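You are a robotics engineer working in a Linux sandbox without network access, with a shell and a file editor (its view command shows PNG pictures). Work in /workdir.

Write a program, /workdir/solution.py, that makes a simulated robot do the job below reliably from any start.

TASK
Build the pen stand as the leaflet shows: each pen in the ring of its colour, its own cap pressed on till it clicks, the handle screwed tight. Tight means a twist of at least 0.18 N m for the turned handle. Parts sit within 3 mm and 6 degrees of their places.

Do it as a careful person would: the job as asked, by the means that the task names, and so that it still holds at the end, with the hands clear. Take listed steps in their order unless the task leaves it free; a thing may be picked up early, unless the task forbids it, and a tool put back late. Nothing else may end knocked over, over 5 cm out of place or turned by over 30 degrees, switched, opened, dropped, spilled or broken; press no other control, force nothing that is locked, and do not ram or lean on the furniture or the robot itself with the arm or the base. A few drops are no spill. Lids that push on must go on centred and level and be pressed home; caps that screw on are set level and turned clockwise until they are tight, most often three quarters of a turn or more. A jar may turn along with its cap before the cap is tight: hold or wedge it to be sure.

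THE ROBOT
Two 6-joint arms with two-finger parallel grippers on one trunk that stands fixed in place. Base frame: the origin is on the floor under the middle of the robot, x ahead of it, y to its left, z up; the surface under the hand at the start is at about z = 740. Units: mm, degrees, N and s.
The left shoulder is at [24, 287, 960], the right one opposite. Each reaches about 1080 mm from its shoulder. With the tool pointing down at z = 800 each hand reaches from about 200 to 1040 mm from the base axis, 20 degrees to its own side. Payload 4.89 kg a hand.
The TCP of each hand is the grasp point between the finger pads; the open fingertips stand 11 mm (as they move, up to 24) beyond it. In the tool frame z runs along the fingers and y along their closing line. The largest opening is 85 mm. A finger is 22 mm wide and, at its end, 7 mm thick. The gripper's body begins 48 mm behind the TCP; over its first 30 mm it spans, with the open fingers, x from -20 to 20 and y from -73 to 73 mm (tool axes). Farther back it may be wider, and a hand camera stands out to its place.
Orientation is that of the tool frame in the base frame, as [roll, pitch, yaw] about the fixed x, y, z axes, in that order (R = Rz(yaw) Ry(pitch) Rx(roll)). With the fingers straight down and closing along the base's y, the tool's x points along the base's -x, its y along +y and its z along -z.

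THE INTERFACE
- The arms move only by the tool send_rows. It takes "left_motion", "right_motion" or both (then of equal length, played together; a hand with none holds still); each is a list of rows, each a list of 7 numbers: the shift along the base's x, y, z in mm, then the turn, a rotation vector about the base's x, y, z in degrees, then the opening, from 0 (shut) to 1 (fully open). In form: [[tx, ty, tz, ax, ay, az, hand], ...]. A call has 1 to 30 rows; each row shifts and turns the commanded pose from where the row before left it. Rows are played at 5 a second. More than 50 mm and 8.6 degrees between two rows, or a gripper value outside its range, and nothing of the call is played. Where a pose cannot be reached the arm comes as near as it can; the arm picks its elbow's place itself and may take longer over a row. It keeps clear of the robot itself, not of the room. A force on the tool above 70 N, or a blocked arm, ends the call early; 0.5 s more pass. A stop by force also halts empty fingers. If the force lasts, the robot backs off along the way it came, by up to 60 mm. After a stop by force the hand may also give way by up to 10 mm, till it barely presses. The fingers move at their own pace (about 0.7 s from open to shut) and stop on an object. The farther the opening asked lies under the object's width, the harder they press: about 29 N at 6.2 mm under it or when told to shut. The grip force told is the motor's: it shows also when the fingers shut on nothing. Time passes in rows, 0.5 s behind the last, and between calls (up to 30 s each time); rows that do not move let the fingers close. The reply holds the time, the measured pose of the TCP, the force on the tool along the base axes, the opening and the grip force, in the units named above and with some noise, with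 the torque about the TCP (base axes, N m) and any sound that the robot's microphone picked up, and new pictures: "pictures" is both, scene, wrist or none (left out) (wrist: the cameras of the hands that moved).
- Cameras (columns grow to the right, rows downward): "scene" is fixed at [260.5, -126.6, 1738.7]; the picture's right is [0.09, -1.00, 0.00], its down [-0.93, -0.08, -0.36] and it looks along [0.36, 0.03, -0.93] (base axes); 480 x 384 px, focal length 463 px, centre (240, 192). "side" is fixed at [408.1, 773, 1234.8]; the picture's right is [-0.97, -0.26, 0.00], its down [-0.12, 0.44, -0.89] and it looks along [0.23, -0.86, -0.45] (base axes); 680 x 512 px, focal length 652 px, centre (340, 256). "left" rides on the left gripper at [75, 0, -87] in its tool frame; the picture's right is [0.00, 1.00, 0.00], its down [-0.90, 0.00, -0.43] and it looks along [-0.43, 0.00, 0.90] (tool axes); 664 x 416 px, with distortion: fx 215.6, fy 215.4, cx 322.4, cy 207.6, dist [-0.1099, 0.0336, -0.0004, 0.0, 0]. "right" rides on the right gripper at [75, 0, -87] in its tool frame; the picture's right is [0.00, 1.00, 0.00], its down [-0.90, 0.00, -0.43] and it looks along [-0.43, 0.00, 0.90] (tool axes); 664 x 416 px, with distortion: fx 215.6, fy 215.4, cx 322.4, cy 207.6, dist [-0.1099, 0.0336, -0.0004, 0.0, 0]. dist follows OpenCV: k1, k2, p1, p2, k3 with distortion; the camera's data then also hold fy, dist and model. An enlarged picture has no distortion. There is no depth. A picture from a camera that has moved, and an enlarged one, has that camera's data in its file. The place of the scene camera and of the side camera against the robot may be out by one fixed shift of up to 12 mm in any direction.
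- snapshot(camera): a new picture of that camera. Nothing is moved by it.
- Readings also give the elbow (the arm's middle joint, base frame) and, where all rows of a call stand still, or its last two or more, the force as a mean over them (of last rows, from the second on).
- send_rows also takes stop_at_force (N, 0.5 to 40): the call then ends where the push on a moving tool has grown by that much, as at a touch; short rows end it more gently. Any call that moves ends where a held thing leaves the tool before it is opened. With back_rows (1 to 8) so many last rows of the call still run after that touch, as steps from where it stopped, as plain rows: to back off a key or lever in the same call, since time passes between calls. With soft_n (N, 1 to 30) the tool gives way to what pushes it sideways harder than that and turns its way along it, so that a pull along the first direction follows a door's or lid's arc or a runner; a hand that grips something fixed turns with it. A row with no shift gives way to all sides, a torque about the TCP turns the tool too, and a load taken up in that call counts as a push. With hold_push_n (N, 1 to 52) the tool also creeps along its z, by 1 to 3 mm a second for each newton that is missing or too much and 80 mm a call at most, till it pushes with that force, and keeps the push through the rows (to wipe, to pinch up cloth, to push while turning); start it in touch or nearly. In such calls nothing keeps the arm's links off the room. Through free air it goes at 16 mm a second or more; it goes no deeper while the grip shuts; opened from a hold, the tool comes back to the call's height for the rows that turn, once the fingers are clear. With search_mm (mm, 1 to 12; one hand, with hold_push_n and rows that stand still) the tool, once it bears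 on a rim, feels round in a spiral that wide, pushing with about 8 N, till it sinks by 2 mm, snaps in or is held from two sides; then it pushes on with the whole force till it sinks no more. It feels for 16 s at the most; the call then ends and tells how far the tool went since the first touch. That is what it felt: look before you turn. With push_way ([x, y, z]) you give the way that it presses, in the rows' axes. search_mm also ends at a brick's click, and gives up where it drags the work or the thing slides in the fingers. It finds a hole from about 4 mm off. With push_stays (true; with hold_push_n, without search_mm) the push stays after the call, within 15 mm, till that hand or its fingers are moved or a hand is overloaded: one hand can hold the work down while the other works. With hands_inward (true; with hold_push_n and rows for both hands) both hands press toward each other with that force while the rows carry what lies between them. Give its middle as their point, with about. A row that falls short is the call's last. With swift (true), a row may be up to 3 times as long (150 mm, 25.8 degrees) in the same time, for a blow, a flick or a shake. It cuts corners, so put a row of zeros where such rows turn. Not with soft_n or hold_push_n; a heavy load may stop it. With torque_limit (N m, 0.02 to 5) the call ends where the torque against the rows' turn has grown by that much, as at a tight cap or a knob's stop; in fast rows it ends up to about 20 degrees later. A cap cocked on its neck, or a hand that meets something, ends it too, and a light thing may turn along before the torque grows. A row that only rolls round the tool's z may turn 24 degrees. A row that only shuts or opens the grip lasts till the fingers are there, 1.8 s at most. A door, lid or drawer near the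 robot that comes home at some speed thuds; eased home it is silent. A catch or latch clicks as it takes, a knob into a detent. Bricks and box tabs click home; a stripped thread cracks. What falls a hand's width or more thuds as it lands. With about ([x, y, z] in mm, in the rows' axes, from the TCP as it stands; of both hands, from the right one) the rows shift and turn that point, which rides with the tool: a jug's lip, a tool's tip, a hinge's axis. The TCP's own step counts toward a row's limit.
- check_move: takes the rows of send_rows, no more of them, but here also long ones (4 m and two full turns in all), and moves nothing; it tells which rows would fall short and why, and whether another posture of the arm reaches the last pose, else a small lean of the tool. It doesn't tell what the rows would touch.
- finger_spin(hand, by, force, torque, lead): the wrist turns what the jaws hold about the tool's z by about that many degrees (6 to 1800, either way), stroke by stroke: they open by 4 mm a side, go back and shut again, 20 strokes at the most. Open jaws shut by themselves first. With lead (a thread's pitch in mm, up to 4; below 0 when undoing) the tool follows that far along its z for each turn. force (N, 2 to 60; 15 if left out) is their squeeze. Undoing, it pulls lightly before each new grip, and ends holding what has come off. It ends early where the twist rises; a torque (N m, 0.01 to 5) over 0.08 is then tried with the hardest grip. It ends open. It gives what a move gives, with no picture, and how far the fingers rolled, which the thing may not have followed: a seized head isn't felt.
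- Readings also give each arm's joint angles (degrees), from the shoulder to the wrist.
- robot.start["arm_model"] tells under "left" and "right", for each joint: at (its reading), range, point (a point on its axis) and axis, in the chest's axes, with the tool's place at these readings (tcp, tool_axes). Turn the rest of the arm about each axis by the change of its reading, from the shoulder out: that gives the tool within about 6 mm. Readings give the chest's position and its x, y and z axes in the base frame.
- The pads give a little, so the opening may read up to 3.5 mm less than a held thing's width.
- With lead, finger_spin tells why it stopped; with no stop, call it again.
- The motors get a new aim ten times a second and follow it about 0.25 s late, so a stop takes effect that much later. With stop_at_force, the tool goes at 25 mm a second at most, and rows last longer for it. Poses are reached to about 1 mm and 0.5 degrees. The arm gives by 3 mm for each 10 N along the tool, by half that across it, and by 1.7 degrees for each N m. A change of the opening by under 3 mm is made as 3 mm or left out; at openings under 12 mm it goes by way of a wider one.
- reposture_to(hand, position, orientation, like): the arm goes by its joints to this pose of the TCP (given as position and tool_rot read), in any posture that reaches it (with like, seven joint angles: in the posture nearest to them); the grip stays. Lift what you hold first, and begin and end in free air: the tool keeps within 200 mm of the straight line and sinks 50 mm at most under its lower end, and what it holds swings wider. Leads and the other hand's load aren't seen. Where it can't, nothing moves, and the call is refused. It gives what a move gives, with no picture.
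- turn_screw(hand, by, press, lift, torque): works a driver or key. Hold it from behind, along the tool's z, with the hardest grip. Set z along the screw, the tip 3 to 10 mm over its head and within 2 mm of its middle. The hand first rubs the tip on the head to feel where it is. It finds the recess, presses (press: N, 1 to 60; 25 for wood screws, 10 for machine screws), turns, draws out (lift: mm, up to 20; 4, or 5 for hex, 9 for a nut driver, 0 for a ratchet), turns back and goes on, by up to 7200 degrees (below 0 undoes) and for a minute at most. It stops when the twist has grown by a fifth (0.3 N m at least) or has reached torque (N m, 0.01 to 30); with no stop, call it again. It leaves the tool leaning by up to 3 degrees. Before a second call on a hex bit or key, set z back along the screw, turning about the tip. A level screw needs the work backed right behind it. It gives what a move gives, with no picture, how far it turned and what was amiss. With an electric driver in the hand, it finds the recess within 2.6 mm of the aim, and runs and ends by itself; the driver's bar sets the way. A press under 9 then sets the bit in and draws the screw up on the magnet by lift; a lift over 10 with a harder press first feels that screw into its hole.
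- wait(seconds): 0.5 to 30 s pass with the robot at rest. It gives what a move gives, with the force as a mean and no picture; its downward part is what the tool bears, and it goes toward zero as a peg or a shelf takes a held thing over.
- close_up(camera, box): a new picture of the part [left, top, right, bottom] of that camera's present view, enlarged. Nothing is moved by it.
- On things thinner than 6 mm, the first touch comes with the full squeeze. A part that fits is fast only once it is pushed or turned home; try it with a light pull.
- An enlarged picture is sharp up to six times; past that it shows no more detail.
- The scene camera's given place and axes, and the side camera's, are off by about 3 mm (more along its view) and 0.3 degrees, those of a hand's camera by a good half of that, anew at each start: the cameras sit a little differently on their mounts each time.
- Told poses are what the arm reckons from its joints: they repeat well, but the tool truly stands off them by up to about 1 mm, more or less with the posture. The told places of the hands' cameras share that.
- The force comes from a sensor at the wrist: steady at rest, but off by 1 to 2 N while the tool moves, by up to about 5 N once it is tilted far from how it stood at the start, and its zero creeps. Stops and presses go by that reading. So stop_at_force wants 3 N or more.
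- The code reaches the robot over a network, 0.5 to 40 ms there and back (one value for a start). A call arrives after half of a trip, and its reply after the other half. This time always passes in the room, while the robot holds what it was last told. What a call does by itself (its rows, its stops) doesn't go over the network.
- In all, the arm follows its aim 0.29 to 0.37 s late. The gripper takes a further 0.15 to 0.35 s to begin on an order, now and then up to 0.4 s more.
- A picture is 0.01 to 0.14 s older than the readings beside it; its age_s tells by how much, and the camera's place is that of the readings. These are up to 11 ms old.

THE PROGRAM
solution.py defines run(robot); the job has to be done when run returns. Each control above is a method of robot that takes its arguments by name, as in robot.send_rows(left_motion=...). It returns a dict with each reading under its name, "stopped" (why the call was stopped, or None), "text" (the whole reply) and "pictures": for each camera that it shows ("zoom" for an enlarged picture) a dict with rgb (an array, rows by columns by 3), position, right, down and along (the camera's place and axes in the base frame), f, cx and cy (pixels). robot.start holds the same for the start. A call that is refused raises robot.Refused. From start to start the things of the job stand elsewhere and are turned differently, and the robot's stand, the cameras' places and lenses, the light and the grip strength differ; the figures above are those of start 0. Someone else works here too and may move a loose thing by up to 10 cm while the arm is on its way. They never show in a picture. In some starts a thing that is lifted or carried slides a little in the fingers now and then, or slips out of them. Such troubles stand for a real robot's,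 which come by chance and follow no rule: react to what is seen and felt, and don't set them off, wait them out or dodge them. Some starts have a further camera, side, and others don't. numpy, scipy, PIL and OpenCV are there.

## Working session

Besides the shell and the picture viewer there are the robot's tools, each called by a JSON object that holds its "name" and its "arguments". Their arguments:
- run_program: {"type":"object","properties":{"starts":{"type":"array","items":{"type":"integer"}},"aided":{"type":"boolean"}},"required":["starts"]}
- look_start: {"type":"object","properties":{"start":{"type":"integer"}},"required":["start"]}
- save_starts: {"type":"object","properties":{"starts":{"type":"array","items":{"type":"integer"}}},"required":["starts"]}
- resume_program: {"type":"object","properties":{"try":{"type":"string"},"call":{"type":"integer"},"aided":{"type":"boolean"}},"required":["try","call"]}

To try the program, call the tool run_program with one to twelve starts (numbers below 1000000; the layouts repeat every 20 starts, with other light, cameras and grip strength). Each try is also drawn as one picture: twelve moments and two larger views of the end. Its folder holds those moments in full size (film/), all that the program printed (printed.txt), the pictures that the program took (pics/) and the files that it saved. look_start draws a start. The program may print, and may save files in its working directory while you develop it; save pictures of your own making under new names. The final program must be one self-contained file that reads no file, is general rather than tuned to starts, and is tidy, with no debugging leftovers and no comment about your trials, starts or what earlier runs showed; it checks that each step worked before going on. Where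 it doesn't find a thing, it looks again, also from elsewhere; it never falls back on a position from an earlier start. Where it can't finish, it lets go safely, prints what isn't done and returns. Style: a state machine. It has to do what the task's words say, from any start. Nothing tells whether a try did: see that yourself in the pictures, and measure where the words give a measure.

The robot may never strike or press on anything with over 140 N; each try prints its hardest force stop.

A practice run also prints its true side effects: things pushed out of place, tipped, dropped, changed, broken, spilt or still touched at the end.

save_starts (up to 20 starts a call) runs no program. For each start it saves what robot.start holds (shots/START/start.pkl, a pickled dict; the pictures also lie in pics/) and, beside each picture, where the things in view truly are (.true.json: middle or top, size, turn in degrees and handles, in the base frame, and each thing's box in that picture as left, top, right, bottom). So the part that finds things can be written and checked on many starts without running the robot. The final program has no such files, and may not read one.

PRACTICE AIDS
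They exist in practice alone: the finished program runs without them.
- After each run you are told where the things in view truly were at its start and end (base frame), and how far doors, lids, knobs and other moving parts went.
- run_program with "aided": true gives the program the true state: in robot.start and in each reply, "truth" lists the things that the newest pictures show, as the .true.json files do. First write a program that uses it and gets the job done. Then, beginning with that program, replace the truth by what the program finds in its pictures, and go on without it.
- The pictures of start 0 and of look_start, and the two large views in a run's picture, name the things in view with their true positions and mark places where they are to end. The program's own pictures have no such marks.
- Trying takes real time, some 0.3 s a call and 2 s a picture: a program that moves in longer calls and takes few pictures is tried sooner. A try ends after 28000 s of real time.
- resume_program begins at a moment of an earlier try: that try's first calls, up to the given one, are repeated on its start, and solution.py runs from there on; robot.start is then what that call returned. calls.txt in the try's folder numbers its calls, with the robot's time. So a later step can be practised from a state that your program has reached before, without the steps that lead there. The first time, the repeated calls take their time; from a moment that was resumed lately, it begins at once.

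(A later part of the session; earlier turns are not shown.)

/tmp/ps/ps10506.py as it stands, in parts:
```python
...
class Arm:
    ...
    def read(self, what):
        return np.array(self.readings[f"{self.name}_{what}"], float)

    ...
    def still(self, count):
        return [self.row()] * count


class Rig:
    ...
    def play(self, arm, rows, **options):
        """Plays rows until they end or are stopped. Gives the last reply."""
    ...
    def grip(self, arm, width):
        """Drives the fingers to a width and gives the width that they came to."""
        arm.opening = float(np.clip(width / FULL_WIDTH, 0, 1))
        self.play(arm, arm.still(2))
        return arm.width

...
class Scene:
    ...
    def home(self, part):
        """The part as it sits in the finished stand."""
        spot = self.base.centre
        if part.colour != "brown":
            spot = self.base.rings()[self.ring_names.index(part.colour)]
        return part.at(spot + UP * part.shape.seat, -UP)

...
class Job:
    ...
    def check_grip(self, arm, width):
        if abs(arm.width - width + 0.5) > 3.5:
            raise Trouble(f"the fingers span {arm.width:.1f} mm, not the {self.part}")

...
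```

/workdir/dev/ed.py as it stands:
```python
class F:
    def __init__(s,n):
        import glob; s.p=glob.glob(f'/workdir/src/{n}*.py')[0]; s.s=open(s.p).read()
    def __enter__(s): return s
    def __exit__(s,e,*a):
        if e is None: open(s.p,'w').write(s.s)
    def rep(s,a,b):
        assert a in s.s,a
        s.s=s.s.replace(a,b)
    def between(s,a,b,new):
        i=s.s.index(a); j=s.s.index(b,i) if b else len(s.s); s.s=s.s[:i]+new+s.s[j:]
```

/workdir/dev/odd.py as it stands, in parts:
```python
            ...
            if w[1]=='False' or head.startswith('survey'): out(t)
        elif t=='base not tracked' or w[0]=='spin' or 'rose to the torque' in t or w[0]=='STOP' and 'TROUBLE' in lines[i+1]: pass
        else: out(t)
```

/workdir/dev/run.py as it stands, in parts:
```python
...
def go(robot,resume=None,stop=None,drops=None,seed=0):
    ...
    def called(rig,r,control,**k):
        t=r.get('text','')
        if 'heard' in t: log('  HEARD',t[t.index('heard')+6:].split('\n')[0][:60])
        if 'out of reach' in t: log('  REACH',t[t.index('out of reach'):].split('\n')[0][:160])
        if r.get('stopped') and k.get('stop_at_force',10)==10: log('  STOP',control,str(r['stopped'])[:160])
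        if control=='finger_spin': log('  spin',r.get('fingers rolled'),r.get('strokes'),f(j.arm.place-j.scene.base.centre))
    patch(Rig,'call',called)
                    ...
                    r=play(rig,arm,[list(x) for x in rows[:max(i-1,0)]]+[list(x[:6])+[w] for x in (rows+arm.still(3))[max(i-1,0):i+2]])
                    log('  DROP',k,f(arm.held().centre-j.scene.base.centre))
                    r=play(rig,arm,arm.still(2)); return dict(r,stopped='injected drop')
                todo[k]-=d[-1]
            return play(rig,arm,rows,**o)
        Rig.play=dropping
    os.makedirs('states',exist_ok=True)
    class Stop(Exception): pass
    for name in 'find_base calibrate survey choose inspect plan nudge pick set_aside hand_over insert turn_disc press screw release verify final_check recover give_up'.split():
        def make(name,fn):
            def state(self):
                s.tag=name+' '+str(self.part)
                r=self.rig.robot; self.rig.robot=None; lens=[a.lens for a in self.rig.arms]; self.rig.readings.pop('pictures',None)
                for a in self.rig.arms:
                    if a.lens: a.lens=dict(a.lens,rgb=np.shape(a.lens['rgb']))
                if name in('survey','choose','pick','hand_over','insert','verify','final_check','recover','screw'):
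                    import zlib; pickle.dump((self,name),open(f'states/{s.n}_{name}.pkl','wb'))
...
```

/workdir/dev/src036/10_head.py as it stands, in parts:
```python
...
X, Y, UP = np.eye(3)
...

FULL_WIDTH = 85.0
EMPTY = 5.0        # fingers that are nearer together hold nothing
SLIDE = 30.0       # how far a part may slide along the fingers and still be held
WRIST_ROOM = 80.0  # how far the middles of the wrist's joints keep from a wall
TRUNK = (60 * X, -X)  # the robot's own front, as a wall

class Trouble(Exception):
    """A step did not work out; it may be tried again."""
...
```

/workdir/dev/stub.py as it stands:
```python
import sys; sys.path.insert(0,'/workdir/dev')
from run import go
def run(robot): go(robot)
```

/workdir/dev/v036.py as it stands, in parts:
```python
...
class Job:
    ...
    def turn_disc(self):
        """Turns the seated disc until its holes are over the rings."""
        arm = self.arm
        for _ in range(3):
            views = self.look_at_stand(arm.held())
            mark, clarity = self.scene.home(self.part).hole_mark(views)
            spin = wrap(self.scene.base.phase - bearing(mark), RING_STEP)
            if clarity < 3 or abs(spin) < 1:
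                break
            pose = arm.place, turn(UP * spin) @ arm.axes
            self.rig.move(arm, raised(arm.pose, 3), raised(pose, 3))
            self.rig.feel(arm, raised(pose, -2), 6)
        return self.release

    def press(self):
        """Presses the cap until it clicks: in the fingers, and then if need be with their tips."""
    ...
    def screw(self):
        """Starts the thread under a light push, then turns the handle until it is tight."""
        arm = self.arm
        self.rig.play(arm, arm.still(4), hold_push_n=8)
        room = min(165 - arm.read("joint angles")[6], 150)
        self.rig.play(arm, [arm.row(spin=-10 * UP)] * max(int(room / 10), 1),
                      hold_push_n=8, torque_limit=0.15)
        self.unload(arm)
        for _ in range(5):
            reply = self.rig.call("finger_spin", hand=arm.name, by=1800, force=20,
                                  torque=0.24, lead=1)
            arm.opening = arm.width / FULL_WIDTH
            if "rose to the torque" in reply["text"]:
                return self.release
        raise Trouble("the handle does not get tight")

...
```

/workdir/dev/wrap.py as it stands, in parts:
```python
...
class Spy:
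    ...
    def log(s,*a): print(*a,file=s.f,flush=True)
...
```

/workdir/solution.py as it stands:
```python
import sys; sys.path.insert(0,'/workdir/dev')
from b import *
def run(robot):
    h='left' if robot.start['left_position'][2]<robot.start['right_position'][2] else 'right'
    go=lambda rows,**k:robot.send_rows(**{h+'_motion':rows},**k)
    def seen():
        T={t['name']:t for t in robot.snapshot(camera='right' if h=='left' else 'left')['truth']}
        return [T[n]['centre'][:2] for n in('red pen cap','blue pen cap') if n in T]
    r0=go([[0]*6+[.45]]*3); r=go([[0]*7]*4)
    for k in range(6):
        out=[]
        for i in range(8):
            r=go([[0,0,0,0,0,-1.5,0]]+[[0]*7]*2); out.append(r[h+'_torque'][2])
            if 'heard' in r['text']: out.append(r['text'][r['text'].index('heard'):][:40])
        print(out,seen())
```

```bash
cd /workdir/dev && python - <<'E'
from ed import F
with F(70) as f:
    f.rep('''"""Starts the thread under a light push, then turns the handle until it is tight."""''',
          '''"""Starts the thread under a light push, then turns the handle until it is home."""''')
    f.rep('''                return self.release
        raise Trouble("the handle does not get tight")
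''','''                return self.tighten
        raise Trouble("the handle does not get home")

    def tighten(self):
        """Turns the handle on in small steps, and measures the twist that it holds."""
        arm, twists = self.arm, []
        back = np.clip(arm.read("joint angles")[6], -24, 24)
        self.rig.play(arm, [arm.row(spin=back * UP)] + arm.still(3))
        zero = arm.read("torque")[2]
        self.rig.grip(arm, 0)
        self.check_grip(arm, HANDLE.width)
        while len(twists) < 11 and max(twists, default=0) < FIRM_TWIST:
            self.rig.play(arm, [arm.row(spin=-2 * UP)] + arm.still(2))
            twists.append(arm.read("torque")[2] - zero)
        if max(twists) < LEAST_TWIST:
            raise Trouble("the handle does not get tight")
        print(f"the handle holds a twist of {max(twists):.2f} N m")
        return self.release
''')
    f.rep("torque=0.24, lead=1)","torque=LEAST_TWIST, lead=1)")
with F(10) as f:
    f.rep('''TRUNK = (60 * X, -X)''','''TRUNK = (60 * X, -X)''')
    f.rep('''FULL_WIDTH = 85.0
''','''LEAST_TWIST = 0.24  # the handle is surely tight
FIRM_TWIST = 0.31   # the base still stands fast

FULL_WIDTH = 85.0
''')
s=open('run.py').read()
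s=s.replace("press screw release","press screw tighten release")
s=s.replace("        if control=='finger_spin':","        if s.tag.startswith('tighten') and control=='send_rows': log('  twist',j.arm.read('torque')[2],'w',j.arm.width,'j6',j.arm.read('joint angles')[6])\n        if control=='finger_spin':")
open('run.py','w').write(s)
s=open('odd.py').read().replace("w[0]=='spin'","w[0] in('spin','twist')"); open('odd.py','w').write(s)
E
python chk.py; sed -n 40,56p ../src/10_head.py; cp stub.py ../solution.py
```

```text
undefined set()
unused set()
unknown attrs set()
long [] lines 2551
             + [(-85, -125, 2.7, 13), (70, -200, 2.7, 13)])
TRAY_RACKS = [(-85, 206, 17.5, 112, 23), (67.5, 135, 46, 17.5, 23)]
TRAY_SOCKETS = [(-85, 112 + 47 * n) for n in range(5)] + [(40, 135), (95, 135)]
LEAFLET_WIDTH = 420.0
LEAFLET_HEIGHT = 275.0
LEAFLET_LEAN = 26.0

LEAST_TWIST = 0.24  # the handle is surely tight
FIRM_TWIST = 0.31   # the base still stands fast

FULL_WIDTH = 85.0
EMPTY = 5.0        # fingers that are nearer together hold nothing
SLIDE = 30.0       # how far a part may slide along the fingers and still be held
WRIST_ROOM = 80.0  # how far the middles of the wrist's joints keep from a wall
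TRUNK = (60 * X, -X)  # the robot's own front, as a wall
```

{"name": "run_program", "arguments": {"starts": [232,233,234,235,236,237,238,239], "aided": true}}

```text
start 232: the program ran to its end; ended at 1180 s after 569 calls; force stops 0; side effects: none; picture: runs/039_start232/film.png
truly, at the start (base frame, mm): wooden sleeve middle [464.0, -141.0, 771.0], turned -17.0 degrees; clear guide disc middle [622.0, 360.0, 761.0], turned -8.0 degrees; red paint pen middle [495.0, 239.0, 812.0], turned -90.0 degrees; orange paint pen middle [675.0, 215.0, 812.0], turned -90.0 degrees; yellow paint pen middle [495.0, 380.0, 812.0], turned -90.0 degrees; green paint pen middle [620.0, 215.0, 812.0], turned -90.0 degrees; blue paint pen middle [495.0, 286.0, 812.0], turned -90.0 degrees; purple paint pen middle [495.0, 192.0, 812.0], turned -90.0 degrees; pink paint pen middle [495.0, 333.0, 812.0], turned -90.0 degrees; red pen cap middle [615.0, -165.0, 759.0], turned 157.0 degrees; orange pen cap middle [575.0, -20.0, 759.0], turned 66.0 degrees; yellow pen cap middle [419.0, -74.0, 748.0], turned -46.0 degrees; green pen cap middle [423.0, -198.0, 748.0], turned -177.0 degrees; blue pen cap middle [676.0, -221.0, 759.0], turned -53.0 degrees; purple pen cap middle [522.0, -170.0, 759.0], turned -115.0 degrees; pink pen cap middle [508.0, -42.0, 759.0], turned 7.0 degrees
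truly, at the end (base frame, mm): wooden sleeve middle [550.0, 79.0, 795.0], turned -21.0 degrees; clear guide disc middle [550.0, 80.0, 825.0], turned 9.0 degrees; red paint pen middle [501.0, 83.0, 824.0], turned -34.0 degrees; orange paint pen middle [516.0, 42.0, 824.0], turned 175.0 degrees; yellow paint pen middle [558.0, 30.0, 824.0], turned -55.0 degrees; green paint pen middle [593.0, 55.0, 824.0], turned -84.0 degrees; blue paint pen middle [597.0, 99.0, 824.0], turned 24.0 degrees; purple paint pen middle [565.0, 128.0, 824.0], turned -144.0 degrees; pink paint pen middle [522.0, 121.0, 824.0], turned -64.0 degrees; red pen cap middle [501.0, 83.0, 872.0], turned 176.0 degrees; orange pen cap middle [516.0, 42.0, 872.0], turned 166.0 degrees; yellow pen cap middle [558.0, 30.0, 872.0], turned 32.0 degrees; green pen cap middle [593.0, 55.0, 872.0], turned 179.0 degrees; blue pen cap middle [597.0, 99.0, 872.0], turned 137.0 degrees; purple pen cap middle [565.0, 128.0, 872.0], turned 151.0 degrees; pink pen cap middle [522.0, 121.0, 872.0], turned -163.0 degrees
the sleeve is in its place
the disc is in its place
the red pen is in its place
the orange pen is in its place
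the yellow pen is in its place
the green pen is in its place
the blue pen is in its place
the purple pen is in its place
the pink pen is in its place
the red cap is in its place
the orange cap is in its place
the yellow cap is in its place
the green cap is in its place
the blue cap is in its place
the purple cap is in its place
the pink cap is in its place
the handle holds a twist of 0.32 N m
the handle is in its place
the pen stand is built

start 233: the program ran to its end; ended at 1208 s after 598 calls; force stops 0; side effects: none; picture: runs/039_start233/film.png
truly, at the start (base frame, mm): wooden sleeve middle [546.0, -98.0, 771.0], turned -41.0 degrees; clear guide disc middle [634.0, 370.0, 761.0], turned -155.0 degrees; red paint pen middle [495.0, 239.0, 812.0], turned -90.0 degrees; orange paint pen middle [675.0, 215.0, 812.0], turned -90.0 degrees; yellow paint pen middle [495.0, 380.0, 812.0], turned -90.0 degrees; green paint pen middle [620.0, 215.0, 812.0], turned -90.0 degrees; blue paint pen middle [495.0, 286.0, 812.0], turned -90.0 degrees; purple paint pen middle [495.0, 192.0, 812.0], turned -90.0 degrees; pink paint pen middle [495.0, 333.0, 812.0], turned -90.0 degrees; red pen cap middle [591.0, -115.0, 759.0], turned -54.0 degrees; orange pen cap middle [609.0, -247.0, 759.0], turned 146.0 degrees; yellow pen cap middle [698.0, -168.0, 759.0], turned 19.0 degrees; green pen cap middle [493.0, -306.0, 748.0], turned -135.0 degrees; blue pen cap middle [644.0, -130.0, 759.0], turned -113.0 degrees; purple pen cap middle [455.0, -147.0, 759.0], turned 47.0 degrees; pink pen cap middle [638.0, -80.0, 759.0], turned -99.0 degrees
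truly, at the end (base frame, mm): wooden sleeve middle [550.0, 80.0, 795.0], turned -74.0 degrees; clear guide disc middle [550.0, 79.0, 825.0], turned -143.0 degrees; red paint pen middle [500.0, 81.0, 824.0], turned -32.0 degrees; orange paint pen middle [518.0, 41.0, 824.0], turned -162.0 degrees; yellow paint pen middle [560.0, 30.0, 824.0], turned -51.0 degrees; green paint pen middle [594.0, 57.0, 824.0], turned -82.0 degrees; blue paint pen middle [596.0, 100.0, 824.0], turned 28.0 degrees; purple paint pen middle [563.0, 128.0, 824.0], turned -142.0 degrees; pink paint pen middle [520.0, 120.0, 824.0], turned -52.0 degrees; red pen cap middle [500.0, 81.0, 872.0], turned 177.0 degrees; orange pen cap middle [518.0, 41.0, 872.0], turned -163.0 degrees; yellow pen cap middle [560.0, 30.0, 872.0], turned -159.0 degrees; green pen cap middle [594.0, 57.0, 872.0], turned 178.0 degrees; blue pen cap middle [596.0, 100.0, 872.0], turned 138.0 degrees; purple pen cap middle [563.0, 128.0, 872.0], turned 178.0 degrees; pink pen cap middle [520.0, 120.0, 872.0], turned -161.0 degrees
the sleeve is in its place
insert: the left arm was stopped: stopped in row 3 (left hand): the held thing left the tool; the commanded pose is now the measured one
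the disc is in its place
the red pen is in its place
the orange pen is in its place
the yellow pen is in its place
the green pen is in its place
the blue pen is in its place
the purple pen is in its place
the pink pen is in its place
the red cap is in its place
the orange cap is in its place
the yellow cap is in its place
the green cap is in its place
the blue cap is in its place
the purple cap is in its place
the pink cap is in its place
the handle holds a twist of 0.33 N m
the handle is in its place
the pen stand is built

start 234: the program ran to its end; ended at 1189 s after 576 calls; force stops 0; side effects: none; picture: runs/039_start234/film.png
truly, at the start (base frame, mm): wooden sleeve middle [722.0, -232.0, 771.0], turned -81.0 degrees; clear guide disc middle [793.0, 337.0, 761.0], turned 55.0 degrees; red paint pen middle [645.0, 239.0, 812.0], turned -90.0 degrees; orange paint pen middle [825.0, 215.0, 812.0], turned -90.0 degrees; yellow paint pen middle [645.0, 380.0, 812.0], turned -90.0 degrees; green paint pen middle [770.0, 215.0, 812.0], turned -90.0 degrees; blue paint pen middle [645.0, 286.0, 812.0], turned -90.0 degrees; purple paint pen middle [645.0, 192.0, 812.0], turned -90.0 degrees; pink paint pen middle [645.0, 333.0, 812.0], turned -90.0 degrees; red pen cap middle [715.0, 180.0, 759.0], turned -90.0 degrees; orange pen cap middle [533.0, 75.0, 748.0], turned -32.0 degrees; yellow pen cap middle [809.0, 88.0, 759.0], turned 103.0 degrees; green pen cap middle [640.0, -313.0, 748.0], turned -102.0 degrees; blue pen cap middle [594.0, -171.0, 756.0], turned 78.0 degrees; purple pen cap middle [917.0, -149.0, 748.0], turned -159.0 degrees; pink pen cap middle [568.0, 233.0, 748.0], turned 167.0 degrees
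truly, at the end (base frame, mm): wooden sleeve middle [701.0, 80.0, 795.0], turned -80.0 degrees; clear guide disc middle [701.0, 80.0, 825.0], turned 63.0 degrees; red paint pen middle [651.0, 81.0, 824.0], turned -30.0 degrees; orange paint pen middle [669.0, 41.0, 824.0], turned -171.0 degrees; yellow paint pen middle [712.0, 31.0, 824.0], turned -50.0 degrees; green paint pen middle [745.0, 59.0, 824.0], turned -80.0 degrees; blue paint pen middle [746.0, 102.0, 824.0], turned 29.0 degrees; purple paint pen middle [712.0, 129.0, 824.0], turned -140.0 degrees; pink paint pen middle [669.0, 119.0, 824.0], turned -60.0 degrees; red pen cap middle [651.0, 81.0, 872.0], turned 1.0 degrees; orange pen cap middle [669.0, 41.0, 872.0], turned 53.0 degrees; yellow pen cap middle [712.0, 31.0, 872.0], turned -2.0 degrees; green pen cap middle [745.0, 59.0, 872.0], turned -178.0 degrees; blue pen cap middle [746.0, 102.0, 872.0], turned 147.0 degrees; purple pen cap middle [712.0, 129.0, 872.0], turned 179.0 degrees; pink pen cap middle [669.0, 119.0, 872.0], turned -136.0 degrees
the sleeve is in its place
the disc is in its place
the red pen is in its place
the orange pen is in its place
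the yellow pen is in its place
the green pen is in its place
the blue pen is in its place
the purple pen is in its place
the pink pen is in its place
the red cap is in its place
the orange cap is in its place
hand_over: the yellow cap is the wrong way round
the yellow cap is in its place
the green cap is in its place
the blue cap is in its place
the purple cap is in its place
the pink cap is in its place
the handle holds a twist of 0.31 N m
the handle is in its place
the pen stand is built

start 235: the program ran to its end; ended at 1138 s after 565 calls; force stops 0; side effects: none; picture: runs/039_start235/film.png
truly, at the start (base frame, mm): wooden sleeve middle [530.0, -54.0, 751.0], turned 101.0 degrees; clear guide disc middle [798.0, 408.0, 761.0], turned 26.0 degrees; red paint pen middle [595.0, 239.0, 812.0], turned -90.0 degrees; orange paint pen middle [775.0, 215.0, 812.0], turned -90.0 degrees; yellow paint pen middle [595.0, 380.0, 812.0], turned -90.0 degrees; green paint pen middle [720.0, 215.0, 812.0], turned -90.0 degrees; blue paint pen middle [595.0, 286.0, 812.0], turned -90.0 degrees; purple paint pen middle [595.0, 192.0, 812.0], turned -90.0 degrees; pink paint pen middle [595.0, 333.0, 812.0], turned -90.0 degrees; red pen cap middle [674.0, 226.0, 759.0], turned -78.0 degrees; orange pen cap middle [643.0, -246.0, 759.0], turned -100.0 degrees; yellow pen cap middle [740.0, -57.0, 759.0], turned 104.0 degrees; green pen cap middle [556.0, -281.0, 754.0], turned 176.0 degrees; blue pen cap middle [705.0, -139.0, 759.0], turned -140.0 degrees; purple pen cap middle [734.0, -256.0, 759.0], turned 109.0 degrees; pink pen cap middle [646.0, 285.0, 759.0], turned -16.0 degrees
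truly, at the end (base frame, mm): wooden sleeve middle [649.0, 81.0, 795.0], turned 108.0 degrees; clear guide disc middle [649.0, 80.0, 825.0], turned 15.0 degrees; red paint pen middle [600.0, 78.0, 824.0], turned -28.0 degrees; orange paint pen middle [620.0, 40.0, 824.0], turned -169.0 degrees; yellow paint pen middle [662.0, 31.0, 824.0], turned -48.0 degrees; green paint pen middle [695.0, 59.0, 824.0], turned -78.0 degrees; blue paint pen middle [694.0, 103.0, 824.0], turned 32.0 degrees; purple paint pen middle [659.0, 129.0, 824.0], turned -138.0 degrees; pink paint pen middle [617.0, 118.0, 824.0], turned -58.0 degrees; red pen cap middle [600.0, 78.0, 872.0], turned 2.0 degrees; orange pen cap middle [620.0, 40.0, 872.0], turned 169.0 degrees; yellow pen cap middle [662.0, 31.0, 872.0], turned -178.0 degrees; green pen cap middle [695.0, 59.0, 872.0], turned 2.0 degrees; blue pen cap middle [694.0, 103.0, 872.0], turned 144.0 degrees; purple pen cap middle [659.0, 129.0, 872.0], turned -176.0 degrees; pink pen cap middle [617.0, 118.0, 872.0], turned 12.0 degrees
the sleeve is in its place
the disc is in its place
the red pen is in its place
the orange pen is in its place
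the yellow pen is in its place
the green pen is in its place
the blue pen is in its place
the purple pen is in its place
the pink pen is in its place
the red cap is in its place
the orange cap is in its place
the yellow cap is in its place
the green cap is in its place
the blue cap is in its place
the purple cap is in its place
the pink cap is in its place
the handle holds a twist of 0.38 N m
the handle is in its place
the pen stand is built

start 236: the program ran to its end; ended at 1154 s after 564 calls; force stops 0; side effects: none; picture: runs/039_start236/film.png
truly, at the start (base frame, mm): wooden sleeve middle [592.0, -85.0, 771.0], turned -153.0 degrees; clear guide disc middle [750.0, 344.0, 761.0], turned -3.0 degrees; red paint pen middle [545.0, 189.0, 812.0], turned -90.0 degrees; orange paint pen middle [725.0, 165.0, 812.0], turned -90.0 degrees; yellow paint pen middle [545.0, 330.0, 812.0], turned -90.0 degrees; green paint pen middle [670.0, 165.0, 812.0], turned -90.0 degrees; blue paint pen middle [545.0, 236.0, 812.0], turned -90.0 degrees; purple paint pen middle [545.0, 142.0, 812.0], turned -90.0 degrees; pink paint pen middle [545.0, 283.0, 812.0], turned -90.0 degrees; red pen cap middle [604.0, -219.0, 760.0], turned 38.0 degrees; orange pen cap middle [505.0, -120.0, 759.0], turned 42.0 degrees; yellow pen cap middle [687.0, -81.0, 759.0], turned 109.0 degrees; green pen cap middle [474.0, -264.0, 748.0], turned -69.0 degrees; blue pen cap middle [498.0, -193.0, 757.0], turned -85.0 degrees; purple pen cap middle [676.0, -284.0, 759.0], turned 125.0 degrees; pink pen cap middle [434.0, 19.0, 748.0], turned 173.0 degrees
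truly, at the end (base frame, mm): wooden sleeve middle [600.0, 32.0, 795.0], turned -150.0 degrees; clear guide disc middle [600.0, 30.0, 825.0], turned 15.0 degrees; red paint pen middle [550.0, 28.0, 824.0], turned -28.0 degrees; orange paint pen middle [571.0, -10.0, 824.0], turned -168.0 degrees; yellow paint pen middle [614.0, -18.0, 824.0], turned -47.0 degrees; green paint pen middle [646.0, 11.0, 824.0], turned -89.0 degrees; blue paint pen middle [644.0, 54.0, 824.0], turned -91.0 degrees; purple paint pen middle [609.0, 80.0, 824.0], turned -138.0 degrees; pink paint pen middle [567.0, 68.0, 824.0], turned -57.0 degrees; red pen cap middle [549.0, 28.0, 872.0], turned 180.0 degrees; orange pen cap middle [571.0, -10.0, 872.0], turned 173.0 degrees; yellow pen cap middle [614.0, -18.0, 872.0], turned -179.0 degrees; green pen cap middle [646.0, 11.0, 872.0], turned -175.0 degrees; blue pen cap middle [644.0, 54.0, 872.0], turned 149.0 degrees; purple pen cap middle [609.0, 80.0, 872.0], turned -177.0 degrees; pink pen cap middle [567.0, 68.0, 872.0], turned 166.0 degrees
the sleeve is in its place
the disc is in its place
the red pen is in its place
the orange pen is in its place
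the yellow pen is in its place
the green pen is in its place
the blue pen is in its place
the purple pen is in its place
the pink pen is in its place
the red cap is in its place
the orange cap is in its place
the yellow cap is in its place
the green cap is in its place
the blue cap is in its place
the purple cap is in its place
the pink cap is in its place
the handle holds a twist of 0.35 N m
the handle is in its place
the pen stand is built

start 237: the program ran to its end; ended at 1436 s after 701 calls; force stops 0; side effects: none; picture: runs/039_start237/film.png
truly, at the start (base frame, mm): wooden sleeve middle [700.0, -29.0, 771.0], turned -85.0 degrees; clear guide disc middle [736.0, 347.0, 761.0], turned 4.0 degrees; red paint pen middle [545.0, 189.0, 812.0], turned -90.0 degrees; orange paint pen middle [725.0, 165.0, 812.0], turned -90.0 degrees; yellow paint pen middle [545.0, 330.0, 812.0], turned -90.0 degrees; green paint pen middle [670.0, 165.0, 812.0], turned -90.0 degrees; blue paint pen middle [545.0, 236.0, 812.0], turned -90.0 degrees; purple paint pen middle [545.0, 142.0, 812.0], turned -90.0 degrees; pink paint pen middle [545.0, 283.0, 812.0], turned -90.0 degrees; red pen cap middle [583.0, -105.0, 759.0], turned 85.0 degrees; orange pen cap middle [664.0, -188.0, 759.0], turned 177.0 degrees; yellow pen cap middle [627.0, -255.0, 759.0], turned -159.0 degrees; green pen cap middle [564.0, -253.0, 759.0], turned -172.0 degrees; blue pen cap middle [664.0, -278.0, 759.0], turned -154.0 degrees; purple pen cap middle [536.0, -143.0, 760.0], turned -72.0 degrees; pink pen cap middle [619.0, -195.0, 759.0], turned 67.0 degrees
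truly, at the end (base frame, mm): wooden sleeve middle [600.0, 31.0, 795.0], turned -84.0 degrees; clear guide disc middle [600.0, 30.0, 825.0], turned 14.0 degrees; red paint pen middle [550.0, 29.0, 824.0], turned -29.0 degrees; orange paint pen middle [570.0, -10.0, 824.0], turned -159.0 degrees; yellow paint pen middle [611.0, -19.0, 824.0], turned -30.0 degrees; green paint pen middle [645.0, 10.0, 824.0], turned -79.0 degrees; blue paint pen middle [645.0, 52.0, 824.0], turned -5.0 degrees; purple paint pen middle [609.0, 79.0, 824.0], turned -139.0 degrees; pink paint pen middle [568.0, 68.0, 824.0], turned -69.0 degrees; red pen cap middle [550.0, 29.0, 872.0], turned -179.0 degrees; orange pen cap middle [570.0, -10.0, 872.0], turned 172.0 degrees; yellow pen cap middle [611.0, -19.0, 872.0], turned 180.0 degrees; green pen cap middle [645.0, 10.0, 872.0], turned 179.0 degrees; blue pen cap middle [645.0, 52.0, 872.0], turned 141.0 degrees; purple pen cap middle [609.0, 79.0, 872.0], turned 164.0 degrees; pink pen cap middle [568.0, 68.0, 872.0], turned -168.0 degrees
the sleeve is in its place
the disc is in its place
the red pen is in its place
the orange pen is in its place
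the yellow pen is in its place
the green pen is in its place
insert: the left arm was stopped: stopped in row 9 (left hand): the held thing left the tool; the commanded pose is now the measured one
the blue pen is in its place
the purple pen is in its place
the pink pen is in its place
the red cap is in its place
the orange cap is in its place
the yellow cap is in its place
the green cap is in its place
the blue cap is in its place
the purple cap is in its place
the pink cap is in its place
hand_over: the right arm was stopped: stopped in row 9 (right hand): the held thing left the tool; the commanded pose is now the measured one
the handle holds a twist of 0.34 N m
the handle is in its place
the pen stand is built

start 238: the program ran to its end; ended at 1560 s after 665 calls; force stops 0; side effects: none; picture: runs/039_start238/film.png
truly, at the start (base frame, mm): wooden sleeve middle [481.0, -260.0, 751.0], turned 85.0 degrees; clear guide disc middle [658.0, 295.0, 761.0], turned -60.0 degrees; red paint pen middle [545.0, 139.0, 812.0], turned -90.0 degrees; orange paint pen middle [725.0, 115.0, 812.0], turned -90.0 degrees; yellow paint pen middle [545.0, 280.0, 812.0], turned -90.0 degrees; green paint pen middle [670.0, 115.0, 812.0], turned -90.0 degrees; blue paint pen middle [545.0, 186.0, 812.0], turned -90.0 degrees; purple paint pen middle [545.0, 92.0, 812.0], turned -90.0 degrees; pink paint pen middle [545.0, 233.0, 812.0], turned -90.0 degrees; red pen cap middle [580.0, 102.0, 759.0], turned -6.0 degrees; orange pen cap middle [691.0, -352.0, 759.0], turned -66.0 degrees; yellow pen cap middle [779.0, -289.0, 748.0], turned -173.0 degrees; green pen cap middle [477.0, -346.0, 748.0], turned 168.0 degrees; blue pen cap middle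 [684.0, -255.0, 759.0], turned -90.0 degrees; purple pen cap middle [602.0, -301.0, 759.0], turned -85.0 degrees; pink pen cap middle [492.0, 120.0, 755.0], turned 112.0 degrees
truly, at the end (base frame, mm): wooden sleeve middle [600.0, -20.0, 795.0], turned 108.0 degrees; clear guide disc middle [600.0, -20.0, 825.0], turned -39.0 degrees; red paint pen middle [551.0, -20.0, 824.0], turned -30.0 degrees; orange paint pen middle [570.0, -59.0, 824.0], turned -170.0 degrees; yellow paint pen middle [612.0, -69.0, 824.0], turned -50.0 degrees; green paint pen middle [645.0, -42.0, 824.0], turned -80.0 degrees; blue paint pen middle [645.0, 1.0, 824.0], turned 27.0 degrees; purple paint pen middle [612.0, 29.0, 824.0], turned -140.0 degrees; pink paint pen middle [570.0, 19.0, 824.0], turned -60.0 degrees; red pen cap middle [551.0, -20.0, 872.0], turned 1.0 degrees; orange pen cap middle [570.0, -59.0, 872.0], turned 180.0 degrees; yellow pen cap middle [612.0, -69.0, 872.0], turned 37.0 degrees; green pen cap middle [645.0, -42.0, 872.0], turned 36.0 degrees; blue pen cap middle [645.0, 1.0, 872.0], turned 139.0 degrees; purple pen cap middle [612.0, 29.0, 872.0], turned 180.0 degrees; pink pen cap middle [570.0, 19.0, 872.0], turned -8.0 degrees
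the sleeve is in its place
the disc is in its place
the red pen is in its place
the orange pen is in its place
the yellow pen is in its place
the green pen is in its place
the blue pen is in its place
the purple pen is in its place
the pink pen is in its place
the orange cap is in its place
the yellow cap is in its place
the green cap is in its place
the blue cap is in its place
the purple cap is in its place
the pink cap is in its place
the red cap is in its place
the handle holds a twist of 0.32 N m
the handle is in its place
the pen stand is built

start 239: the program ran to its end; ended at 1267 s after 603 calls; force stops 0; side effects: none; picture: runs/039_start239/film.png
truly, at the start (base frame, mm): wooden sleeve middle [623.0, -113.0, 771.0], turned -111.0 degrees; clear guide disc middle [605.0, 292.0, 761.0], turned 158.0 degrees; red paint pen middle [495.0, 189.0, 812.0], turned -90.0 degrees; orange paint pen middle [675.0, 165.0, 812.0], turned -90.0 degrees; yellow paint pen middle [495.0, 330.0, 812.0], turned -90.0 degrees; green paint pen middle [620.0, 165.0, 812.0], turned -90.0 degrees; blue paint pen middle [495.0, 236.0, 812.0], turned -90.0 degrees; purple paint pen middle [495.0, 142.0, 812.0], turned -90.0 degrees; pink paint pen middle [495.0, 283.0, 812.0], turned -90.0 degrees; red pen cap middle [541.0, -122.0, 759.0], turned 31.0 degrees; orange pen cap middle [522.0, -170.0, 759.0], turned 25.0 degrees; yellow pen cap middle [597.0, -247.0, 759.0], turned 96.0 degrees; green pen cap middle [436.0, -242.0, 754.0], turned 63.0 degrees; blue pen cap middle [568.0, -288.0, 759.0], turned 136.0 degrees; purple pen cap middle [502.0, -73.0, 759.0], turned 20.0 degrees; pink pen cap middle [644.0, -218.0, 759.0], turned -91.0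 degrees
truly, at the end (base frame, mm): wooden sleeve middle [550.0, 30.0, 795.0], turned -108.0 degrees; clear guide disc middle [551.0, 30.0, 825.0], turned 167.0 degrees; red paint pen middle [501.0, 30.0, 824.0], turned -30.0 degrees; orange paint pen middle [519.0, -9.0, 824.0], turned -161.0 degrees; yellow paint pen middle [562.0, -19.0, 824.0], turned -51.0 degrees; green paint pen middle [596.0, 7.0, 824.0], turned -81.0 degrees; blue paint pen middle [596.0, 52.0, 824.0], turned 30.0 degrees; purple paint pen middle [562.0, 78.0, 824.0], turned -140.0 degrees; pink paint pen middle [520.0, 69.0, 824.0], turned -60.0 degrees; red pen cap middle [501.0, 30.0, 872.0], turned 168.0 degrees; orange pen cap middle [519.0, -9.0, 872.0], turned 169.0 degrees; yellow pen cap middle [562.0, -19.0, 872.0], turned 152.0 degrees; green pen cap middle [596.0, 7.0, 872.0], turned -179.0 degrees; blue pen cap middle [596.0, 52.0, 872.0], turned 139.0 degrees; purple pen cap middle [562.0, 78.0, 872.0], turned 179.0 degrees; pink pen cap middle [520.0, 69.0, 872.0], turned -170.0 degrees
the sleeve is in its place
the disc is in its place
the red pen is in its place
the orange pen is in its place
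the yellow pen is in its place
the green pen is in its place
the blue pen is in its place
the purple pen is in its place
the pink pen is in its place
the red cap is in its place
the orange cap is in its place
the yellow cap is in its place
the green cap is in its place
the blue cap is in its place
the purple cap is in its place
the pink cap is in its place
the handle holds a twist of 0.34 N m
the handle is in its place
the pen stand is built
```

```bash
cd /workdir && cat src/*.py > solution.py && for d in runs/039*; do echo -n "${d##*start}: "; grep "twist [-0-9]" $d/dev.txt | awk '{printf "%s ",$2; j=$6; w=$4} END{print "w",w,"j6",j}'; done; python dev/odd.py '039*' | grep -v "study [TF][a-z]* 4" | cut -c1-165
```

```text
232: -0.02 -0.02 0.21 0.22 0.25 0.3 w 27.1 j6 -4.7
233: -0.01 0.04 0.16 0.24 0.26 0.27 0.32 w 26.8 j6 -2.5
234: -0.04 -0.05 0.27 w 27.3 j6 -2.7
235: -0.02 -0.02 0.28 0.36 w 27.3 j6 -4.8
236: 0.0 0.02 0.19 0.25 0.35 w 27.2 j6 -0.9
237: -0.03 -0.01 0.21 0.26 0.31 w 27.1 j6 -2.9
238: 0.0 -0.01 0.28 0.25 0.23 0.22 0.2 0.12 0.24 0.32 w 26.8 j6 8.7
239: 0.03 0.03 0.12 0.14 0.2 0.29 0.31 0.33 0.37 w 27.3 j6 -0.8
== 039_start232
insert orange pen #157 | feel 11.6 0.0
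insert handle #544 | feel 5.4
== 039_start233
insert sleeve #61 | load True q0.54 d [-2.1,0.1,-1.3] 2deg before err [0.1,0.4,-6.2] 0deg after err [2.2,0.5,-4.9] 1deg
   .. | feel 29.8 -5.1
insert disc #86 | TROUBLE the left arm was stopped: stopped in row 3 (left hand): the held thing left the tool; the commanded pose is now the measured one
turn_disc disc #144 | mark 5.1 clar 15.6
hand_over orange cap #348 | load True q0.46 d [3.4,-0.1,-2.8] 2deg before err [-0.6,1.7,-0.5] 14deg after err [-0.5,-2.7,-0.9] 15deg  hollow [-9.0,-0.5]
hand_over yellow cap #385 | load True q0.49 d [0.1,-0.0,-2.0] 1deg before err [-0.6,1.2,-0.3] 12deg after err [-0.6,-0.2,1.1] 12deg  hollow [-9.0,-0.2]
hand_over purple cap #490 | load True q0.53 d [-2.2,0.6,-0.6] 1deg before err [-0.3,0.5,0.8] 1deg after err [-0.8,1.7,2.8] 0deg  hollow [-9.0,-0.1]
insert handle #572 | feel 4.3
== 039_start234
pick red cap SHIFT #54 | shift [-1.3,0.3,0.0] cost 5.1 open 48.4 tilt 15
turn_disc disc #105 | mark 1.3 clar 6.9
hand_over orange cap #306 | load True q0.53 d [-0.9,0.2,-0.9] 0deg before err [0.3,0.5,-0.7] 72deg after err [0.1,0.5,0.6] 72deg  hollow [-9.0,0.1]
inspect yellow cap #330 | study False 2 err [-0.4,-0.0,0.6] 176deg  hollow [-9.0,-9.0]
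hand_over yellow cap #344 | TROUBLE the yellow cap is the wrong way round
inspect blue cap #427 | study False 2 err [0.7,-0.1,0.9] 1deg  hollow [-9.0,-9.0]
insert handle #554 | feel 4.9
== 039_start235
survey #27 | update missing | sleeve:err [1.7,-2.4,4.3] 8deg
pick green cap #378 | shift None cost 0.9 open 29.2 tilt 15
inspect green cap #381 | study False 2 err [84.8,19.5,6.5] 97deg  hollow [-9.0,-9.0]
insert handle #542 | feel 4.1
== 039_start236
hand_over orange cap #310 | load True q0.53 d [3.0,0.1,-0.3] 0deg before err [0.6,0.4,0.3] 0deg after err [0.5,-1.9,-1.7] 0deg  hollow [-9.0,-0.1]
insert orange cap #321 | load True q0.91 d [0.5,-0.2,-3.4] 1deg before err [-0.0,0.7,-3.2] 0deg after err [-0.5,0.4,0.2] 1deg
inspect blue cap #407 | study False 2 err [-1.1,-0.4,1.6] 1deg  hollow [-9.0,-9.0]
hand_over blue cap #420 | load True q0.87 d [0.2,-0.8,-0.2] 5deg before err [0.7,-0.2,0.0] 6deg after err [-0.1,-0.2,0.3] 4deg  hollow [-9.0,-0.0]
hand_over pink cap #493 | load True q0.53 d [0.5,0.3,-1.4] 1deg before err [0.2,1.1,-0.6] 20deg after err [-0.0,-0.2,0.0] 19deg  hollow [-9.0,0.1]
insert handle #540 | feel 4.3
== 039_start237
inspect blue cap SHIFT #52 | study False 2 err [0.4,-0.4,0.8] 0deg  hollow [1.3,-1.1]
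   .. | study False 3 err [0.0,0.2,0.8] 0deg  hollow [1.2,-0.3]
pick blue cap SHIFT #60 | shift None cost 1.5 open 25.2 tilt 0
pick pink cap SHIFT #120 | shift [0.4,0.3,0.0] cost 5.7 open 29.2 tilt 8
insert green pen #252 | feel 56.4 56.5 56.4 56.6 2.6
insert blue pen #285 | HEARD  thud
   .. | TROUBLE the left arm was stopped: stopped in row 9 (left hand): the held thing left the tool; the commanded pose is now the measured one
pick red cap #377 | shift [2.3,-0.0,0.0] cost 0.5 open 29.2 tilt 1
inspect yellow cap #444 | study False 2 err [0.6,0.2,0.8] 1deg  hollow [0.4,0.1]
pick handle #626 | shift [-0.1,-2.2,0.0] cost 0.3 open 27.8 tilt 0
hand_over handle #631 | TROUBLE the right arm was stopped: stopped in row 9 (right hand): the held thing left the tool; the commanded pose is now the measured one
insert handle #677 | feel 4.7
== 039_start238
survey #29 | update missing | sleeve:err [1.5,-0.2,5.1] 8deg
inspect green cap SHIFT #52 | study True 2 err [88.7,-21.4,0.7] 151deg  hollow [-9.0,1.1]
pick green cap SHIFT #56 | shift None cost 2.0 open 52.4 tilt 0
inspect green cap SHIFT #58 | study False 2 err [88.7,-21.4,0.7] 151deg  hollow [-9.0,-9.0]
   .. | study False 3 err [88.7,-21.4,0.7] 151deg  hollow [-9.0,-9.0]
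pick handle SHIFT #109 | shift [-0.0,0.4,0.0] cost 7.0 open 27.8 tilt 11
turn_disc disc #181 | mark 2.2 clar 5.9
pick red pen #196 | shift None cost 0.7 open 28.0 tilt 0
pick red pen #204 | shift None cost 0.7 open 28.0 tilt 0
insert orange pen #232 | feel 12.8 1.0
insert green pen #278 | feel 12.9 1.0
hand_over yellow cap #398 | load True q0.53 d [-0.4,0.1,-0.6] 0deg before err [0.3,1.0,-0.4] 87deg after err [0.2,0.9,0.3] 87deg  hollow [-9.0,0.1]
inspect pink cap #529 | study False 2 err [0.2,0.4,0.5] 3deg  hollow [-9.0,-9.0]
pick red cap SHIFT #571 | shift [-0.0,-0.7,0.0] cost 9.8 open 52.4 tilt 30
insert handle #636 | feel 4.1
== 039_start239
insert pink pen #290 | load True q0.54 d [-0.5,-0.2,-1.3] 1deg before err [-0.9,-0.3,0.0] 0deg after err [-0.4,-0.5,1.4] 1deg
hand_over yellow cap #381 | load True q0.49 d [1.1,0.0,-3.0] 3deg before err [0.2,2.7,-1.0] 14deg after err [0.2,-0.3,0.4] 14deg  hollow [-9.0,-0.0]
inspect green cap #405 | study False 2 err [-0.6,-0.7,0.2] 1deg  hollow [-9.0,-9.0]
hand_over purple cap #490 | load True q0.49 d [-0.9,0.0,-1.0] 1deg before err [0.2,1.2,-0.2] 1deg after err [0.2,1.2,1.2] 1deg  hollow [-9.0,-0.2]
insert handle #570 | feel 4.9
final_check handle #595 | in_place False red cap err [-0.3,0.2,-0.9] 0deg
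```

```bash
cd /workdir/dev && python - <<'E'
from ed import F
with F(10) as f:
    f.between('LEAST_TWIST = 0.24','\n\nclass Trouble','''LEAST_TWIST = 0.24    # a handle that holds this is tight, with a margin for the sensor
FIRM_TWIST = 0.31     # what it is turned up to; much more would turn the base along

FULL_WIDTH = 85.0
EMPTY = 5.0           # fingers that are nearer together hold nothing
SLIDE = 30.0          # how far a part may slide along the fingers and still be held
WRIST_ROOM = 80.0     # how far the middles of the wrist's joints keep from a wall
TRUNK = (60 * X, -X)  # the robot's own front, as a wall
''')
E
python chk.py; cd .. && cat src/*.py > solution.py && python -c "import solution" && cp solution.py dev/v040.py && rm -rf dev/src040 && cp -r src dev/src040 && sed -n 44,62p solution.py && grep -n "#" solution.py | grep -v -- "-----" | sed 's/.*# /# /' | cut -c1-110 && grep -n "open(\|truth\|pickle\|import os\|import sys" solution.py
```

```text
undefined set()
unused set()
unknown attrs set()
long [] lines 2551
LEAFLET_HEIGHT = 275.0
LEAFLET_LEAN = 26.0

LEAST_TWIST = 0.24    # a handle that holds this is tight, with a margin for the sensor
FIRM_TWIST = 0.31     # what it is turned up to; much more would turn the base along

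FULL_WIDTH = 85.0
EMPTY = 5.0           # fingers that are nearer together hold nothing
SLIDE = 30.0          # how far a part may slide along the fingers and still be held
WRIST_ROOM = 80.0     # how far the middles of the wrist's joints keep from a wall
TRUNK = (60 * X, -X)  # the robot's own front, as a wall


class Trouble(Exception):
    """A step did not work out; it may be tried again."""


# ------------------------------------------------------------------ geometry

# The kit. Levels count from the top face of the base.
# how far from the base parts are looked for
# The tray that the kit comes on, about its own middle: pegs (x, y, radius, height),
# racks (x, y, half depth, half width, height) and the sockets in them.
# a handle that holds this is tight, with a margin for the sensor
# what it is turned up to; much more would turn the base along
# fingers that are nearer together hold nothing
# how far a part may slide along the fingers and still be held
# how far the middles of the wrist's joints keep from a wall
# the robot's own front, as a wall
# by how many mm all of the picture may be off
# The rings in white light; a camera's white balance is learnt from them.
# Ranges of hue, saturation and brightness, as balanced_tones measures them.
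# The darker it is, the less red a brown need be to stand out from the pale woods.
# unused ends of their ranges
# the camera's last whole picture
# the camera's told pose in the tool's axes
# the part that it holds, in the tool's axes
# for each, a point on it and the direction into it
# set when a click is heard
# from this score on, spot_base has found the base
# from this score on, spot_stand has found the stand
# level of the middle in the finished stand
# level of the first thing that the foot meets on its way there
# station of the pads' middle in a grip from the side
# station of the fingertips in a grip from the top
# what the fingers span in that grip
# station of the middle of a pen's nib
# between these stations a pen has a white label on one side
# in how many views a standing pen has to show
# an end of a cap that is darker within by more than this is its mouth
# for the disc: the direction of one of its holes
# places where close views did not show it
# points of fingertips that met something on their way to it
# An end face that is seen at a low angle mirrors the table, or lies in deep shade.
# Sheen pales the rim of a round part, so its true edge may lie beyond its colour.
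# Where sheen or the label takes all colour from a side, any sharp edge nearby will do.
# the parts that were let go on their seats
# What it counts against a grip to open less wide, and to have less room about the hand.
# the part that is being dealt with
# the arm that deals with it
# whether the part is only being moved out of the way
# whether parts may still have to be moved out of the way
# whether the part has been found off its place and looked at again
# Moves and looks that the states share.
# The states.
```

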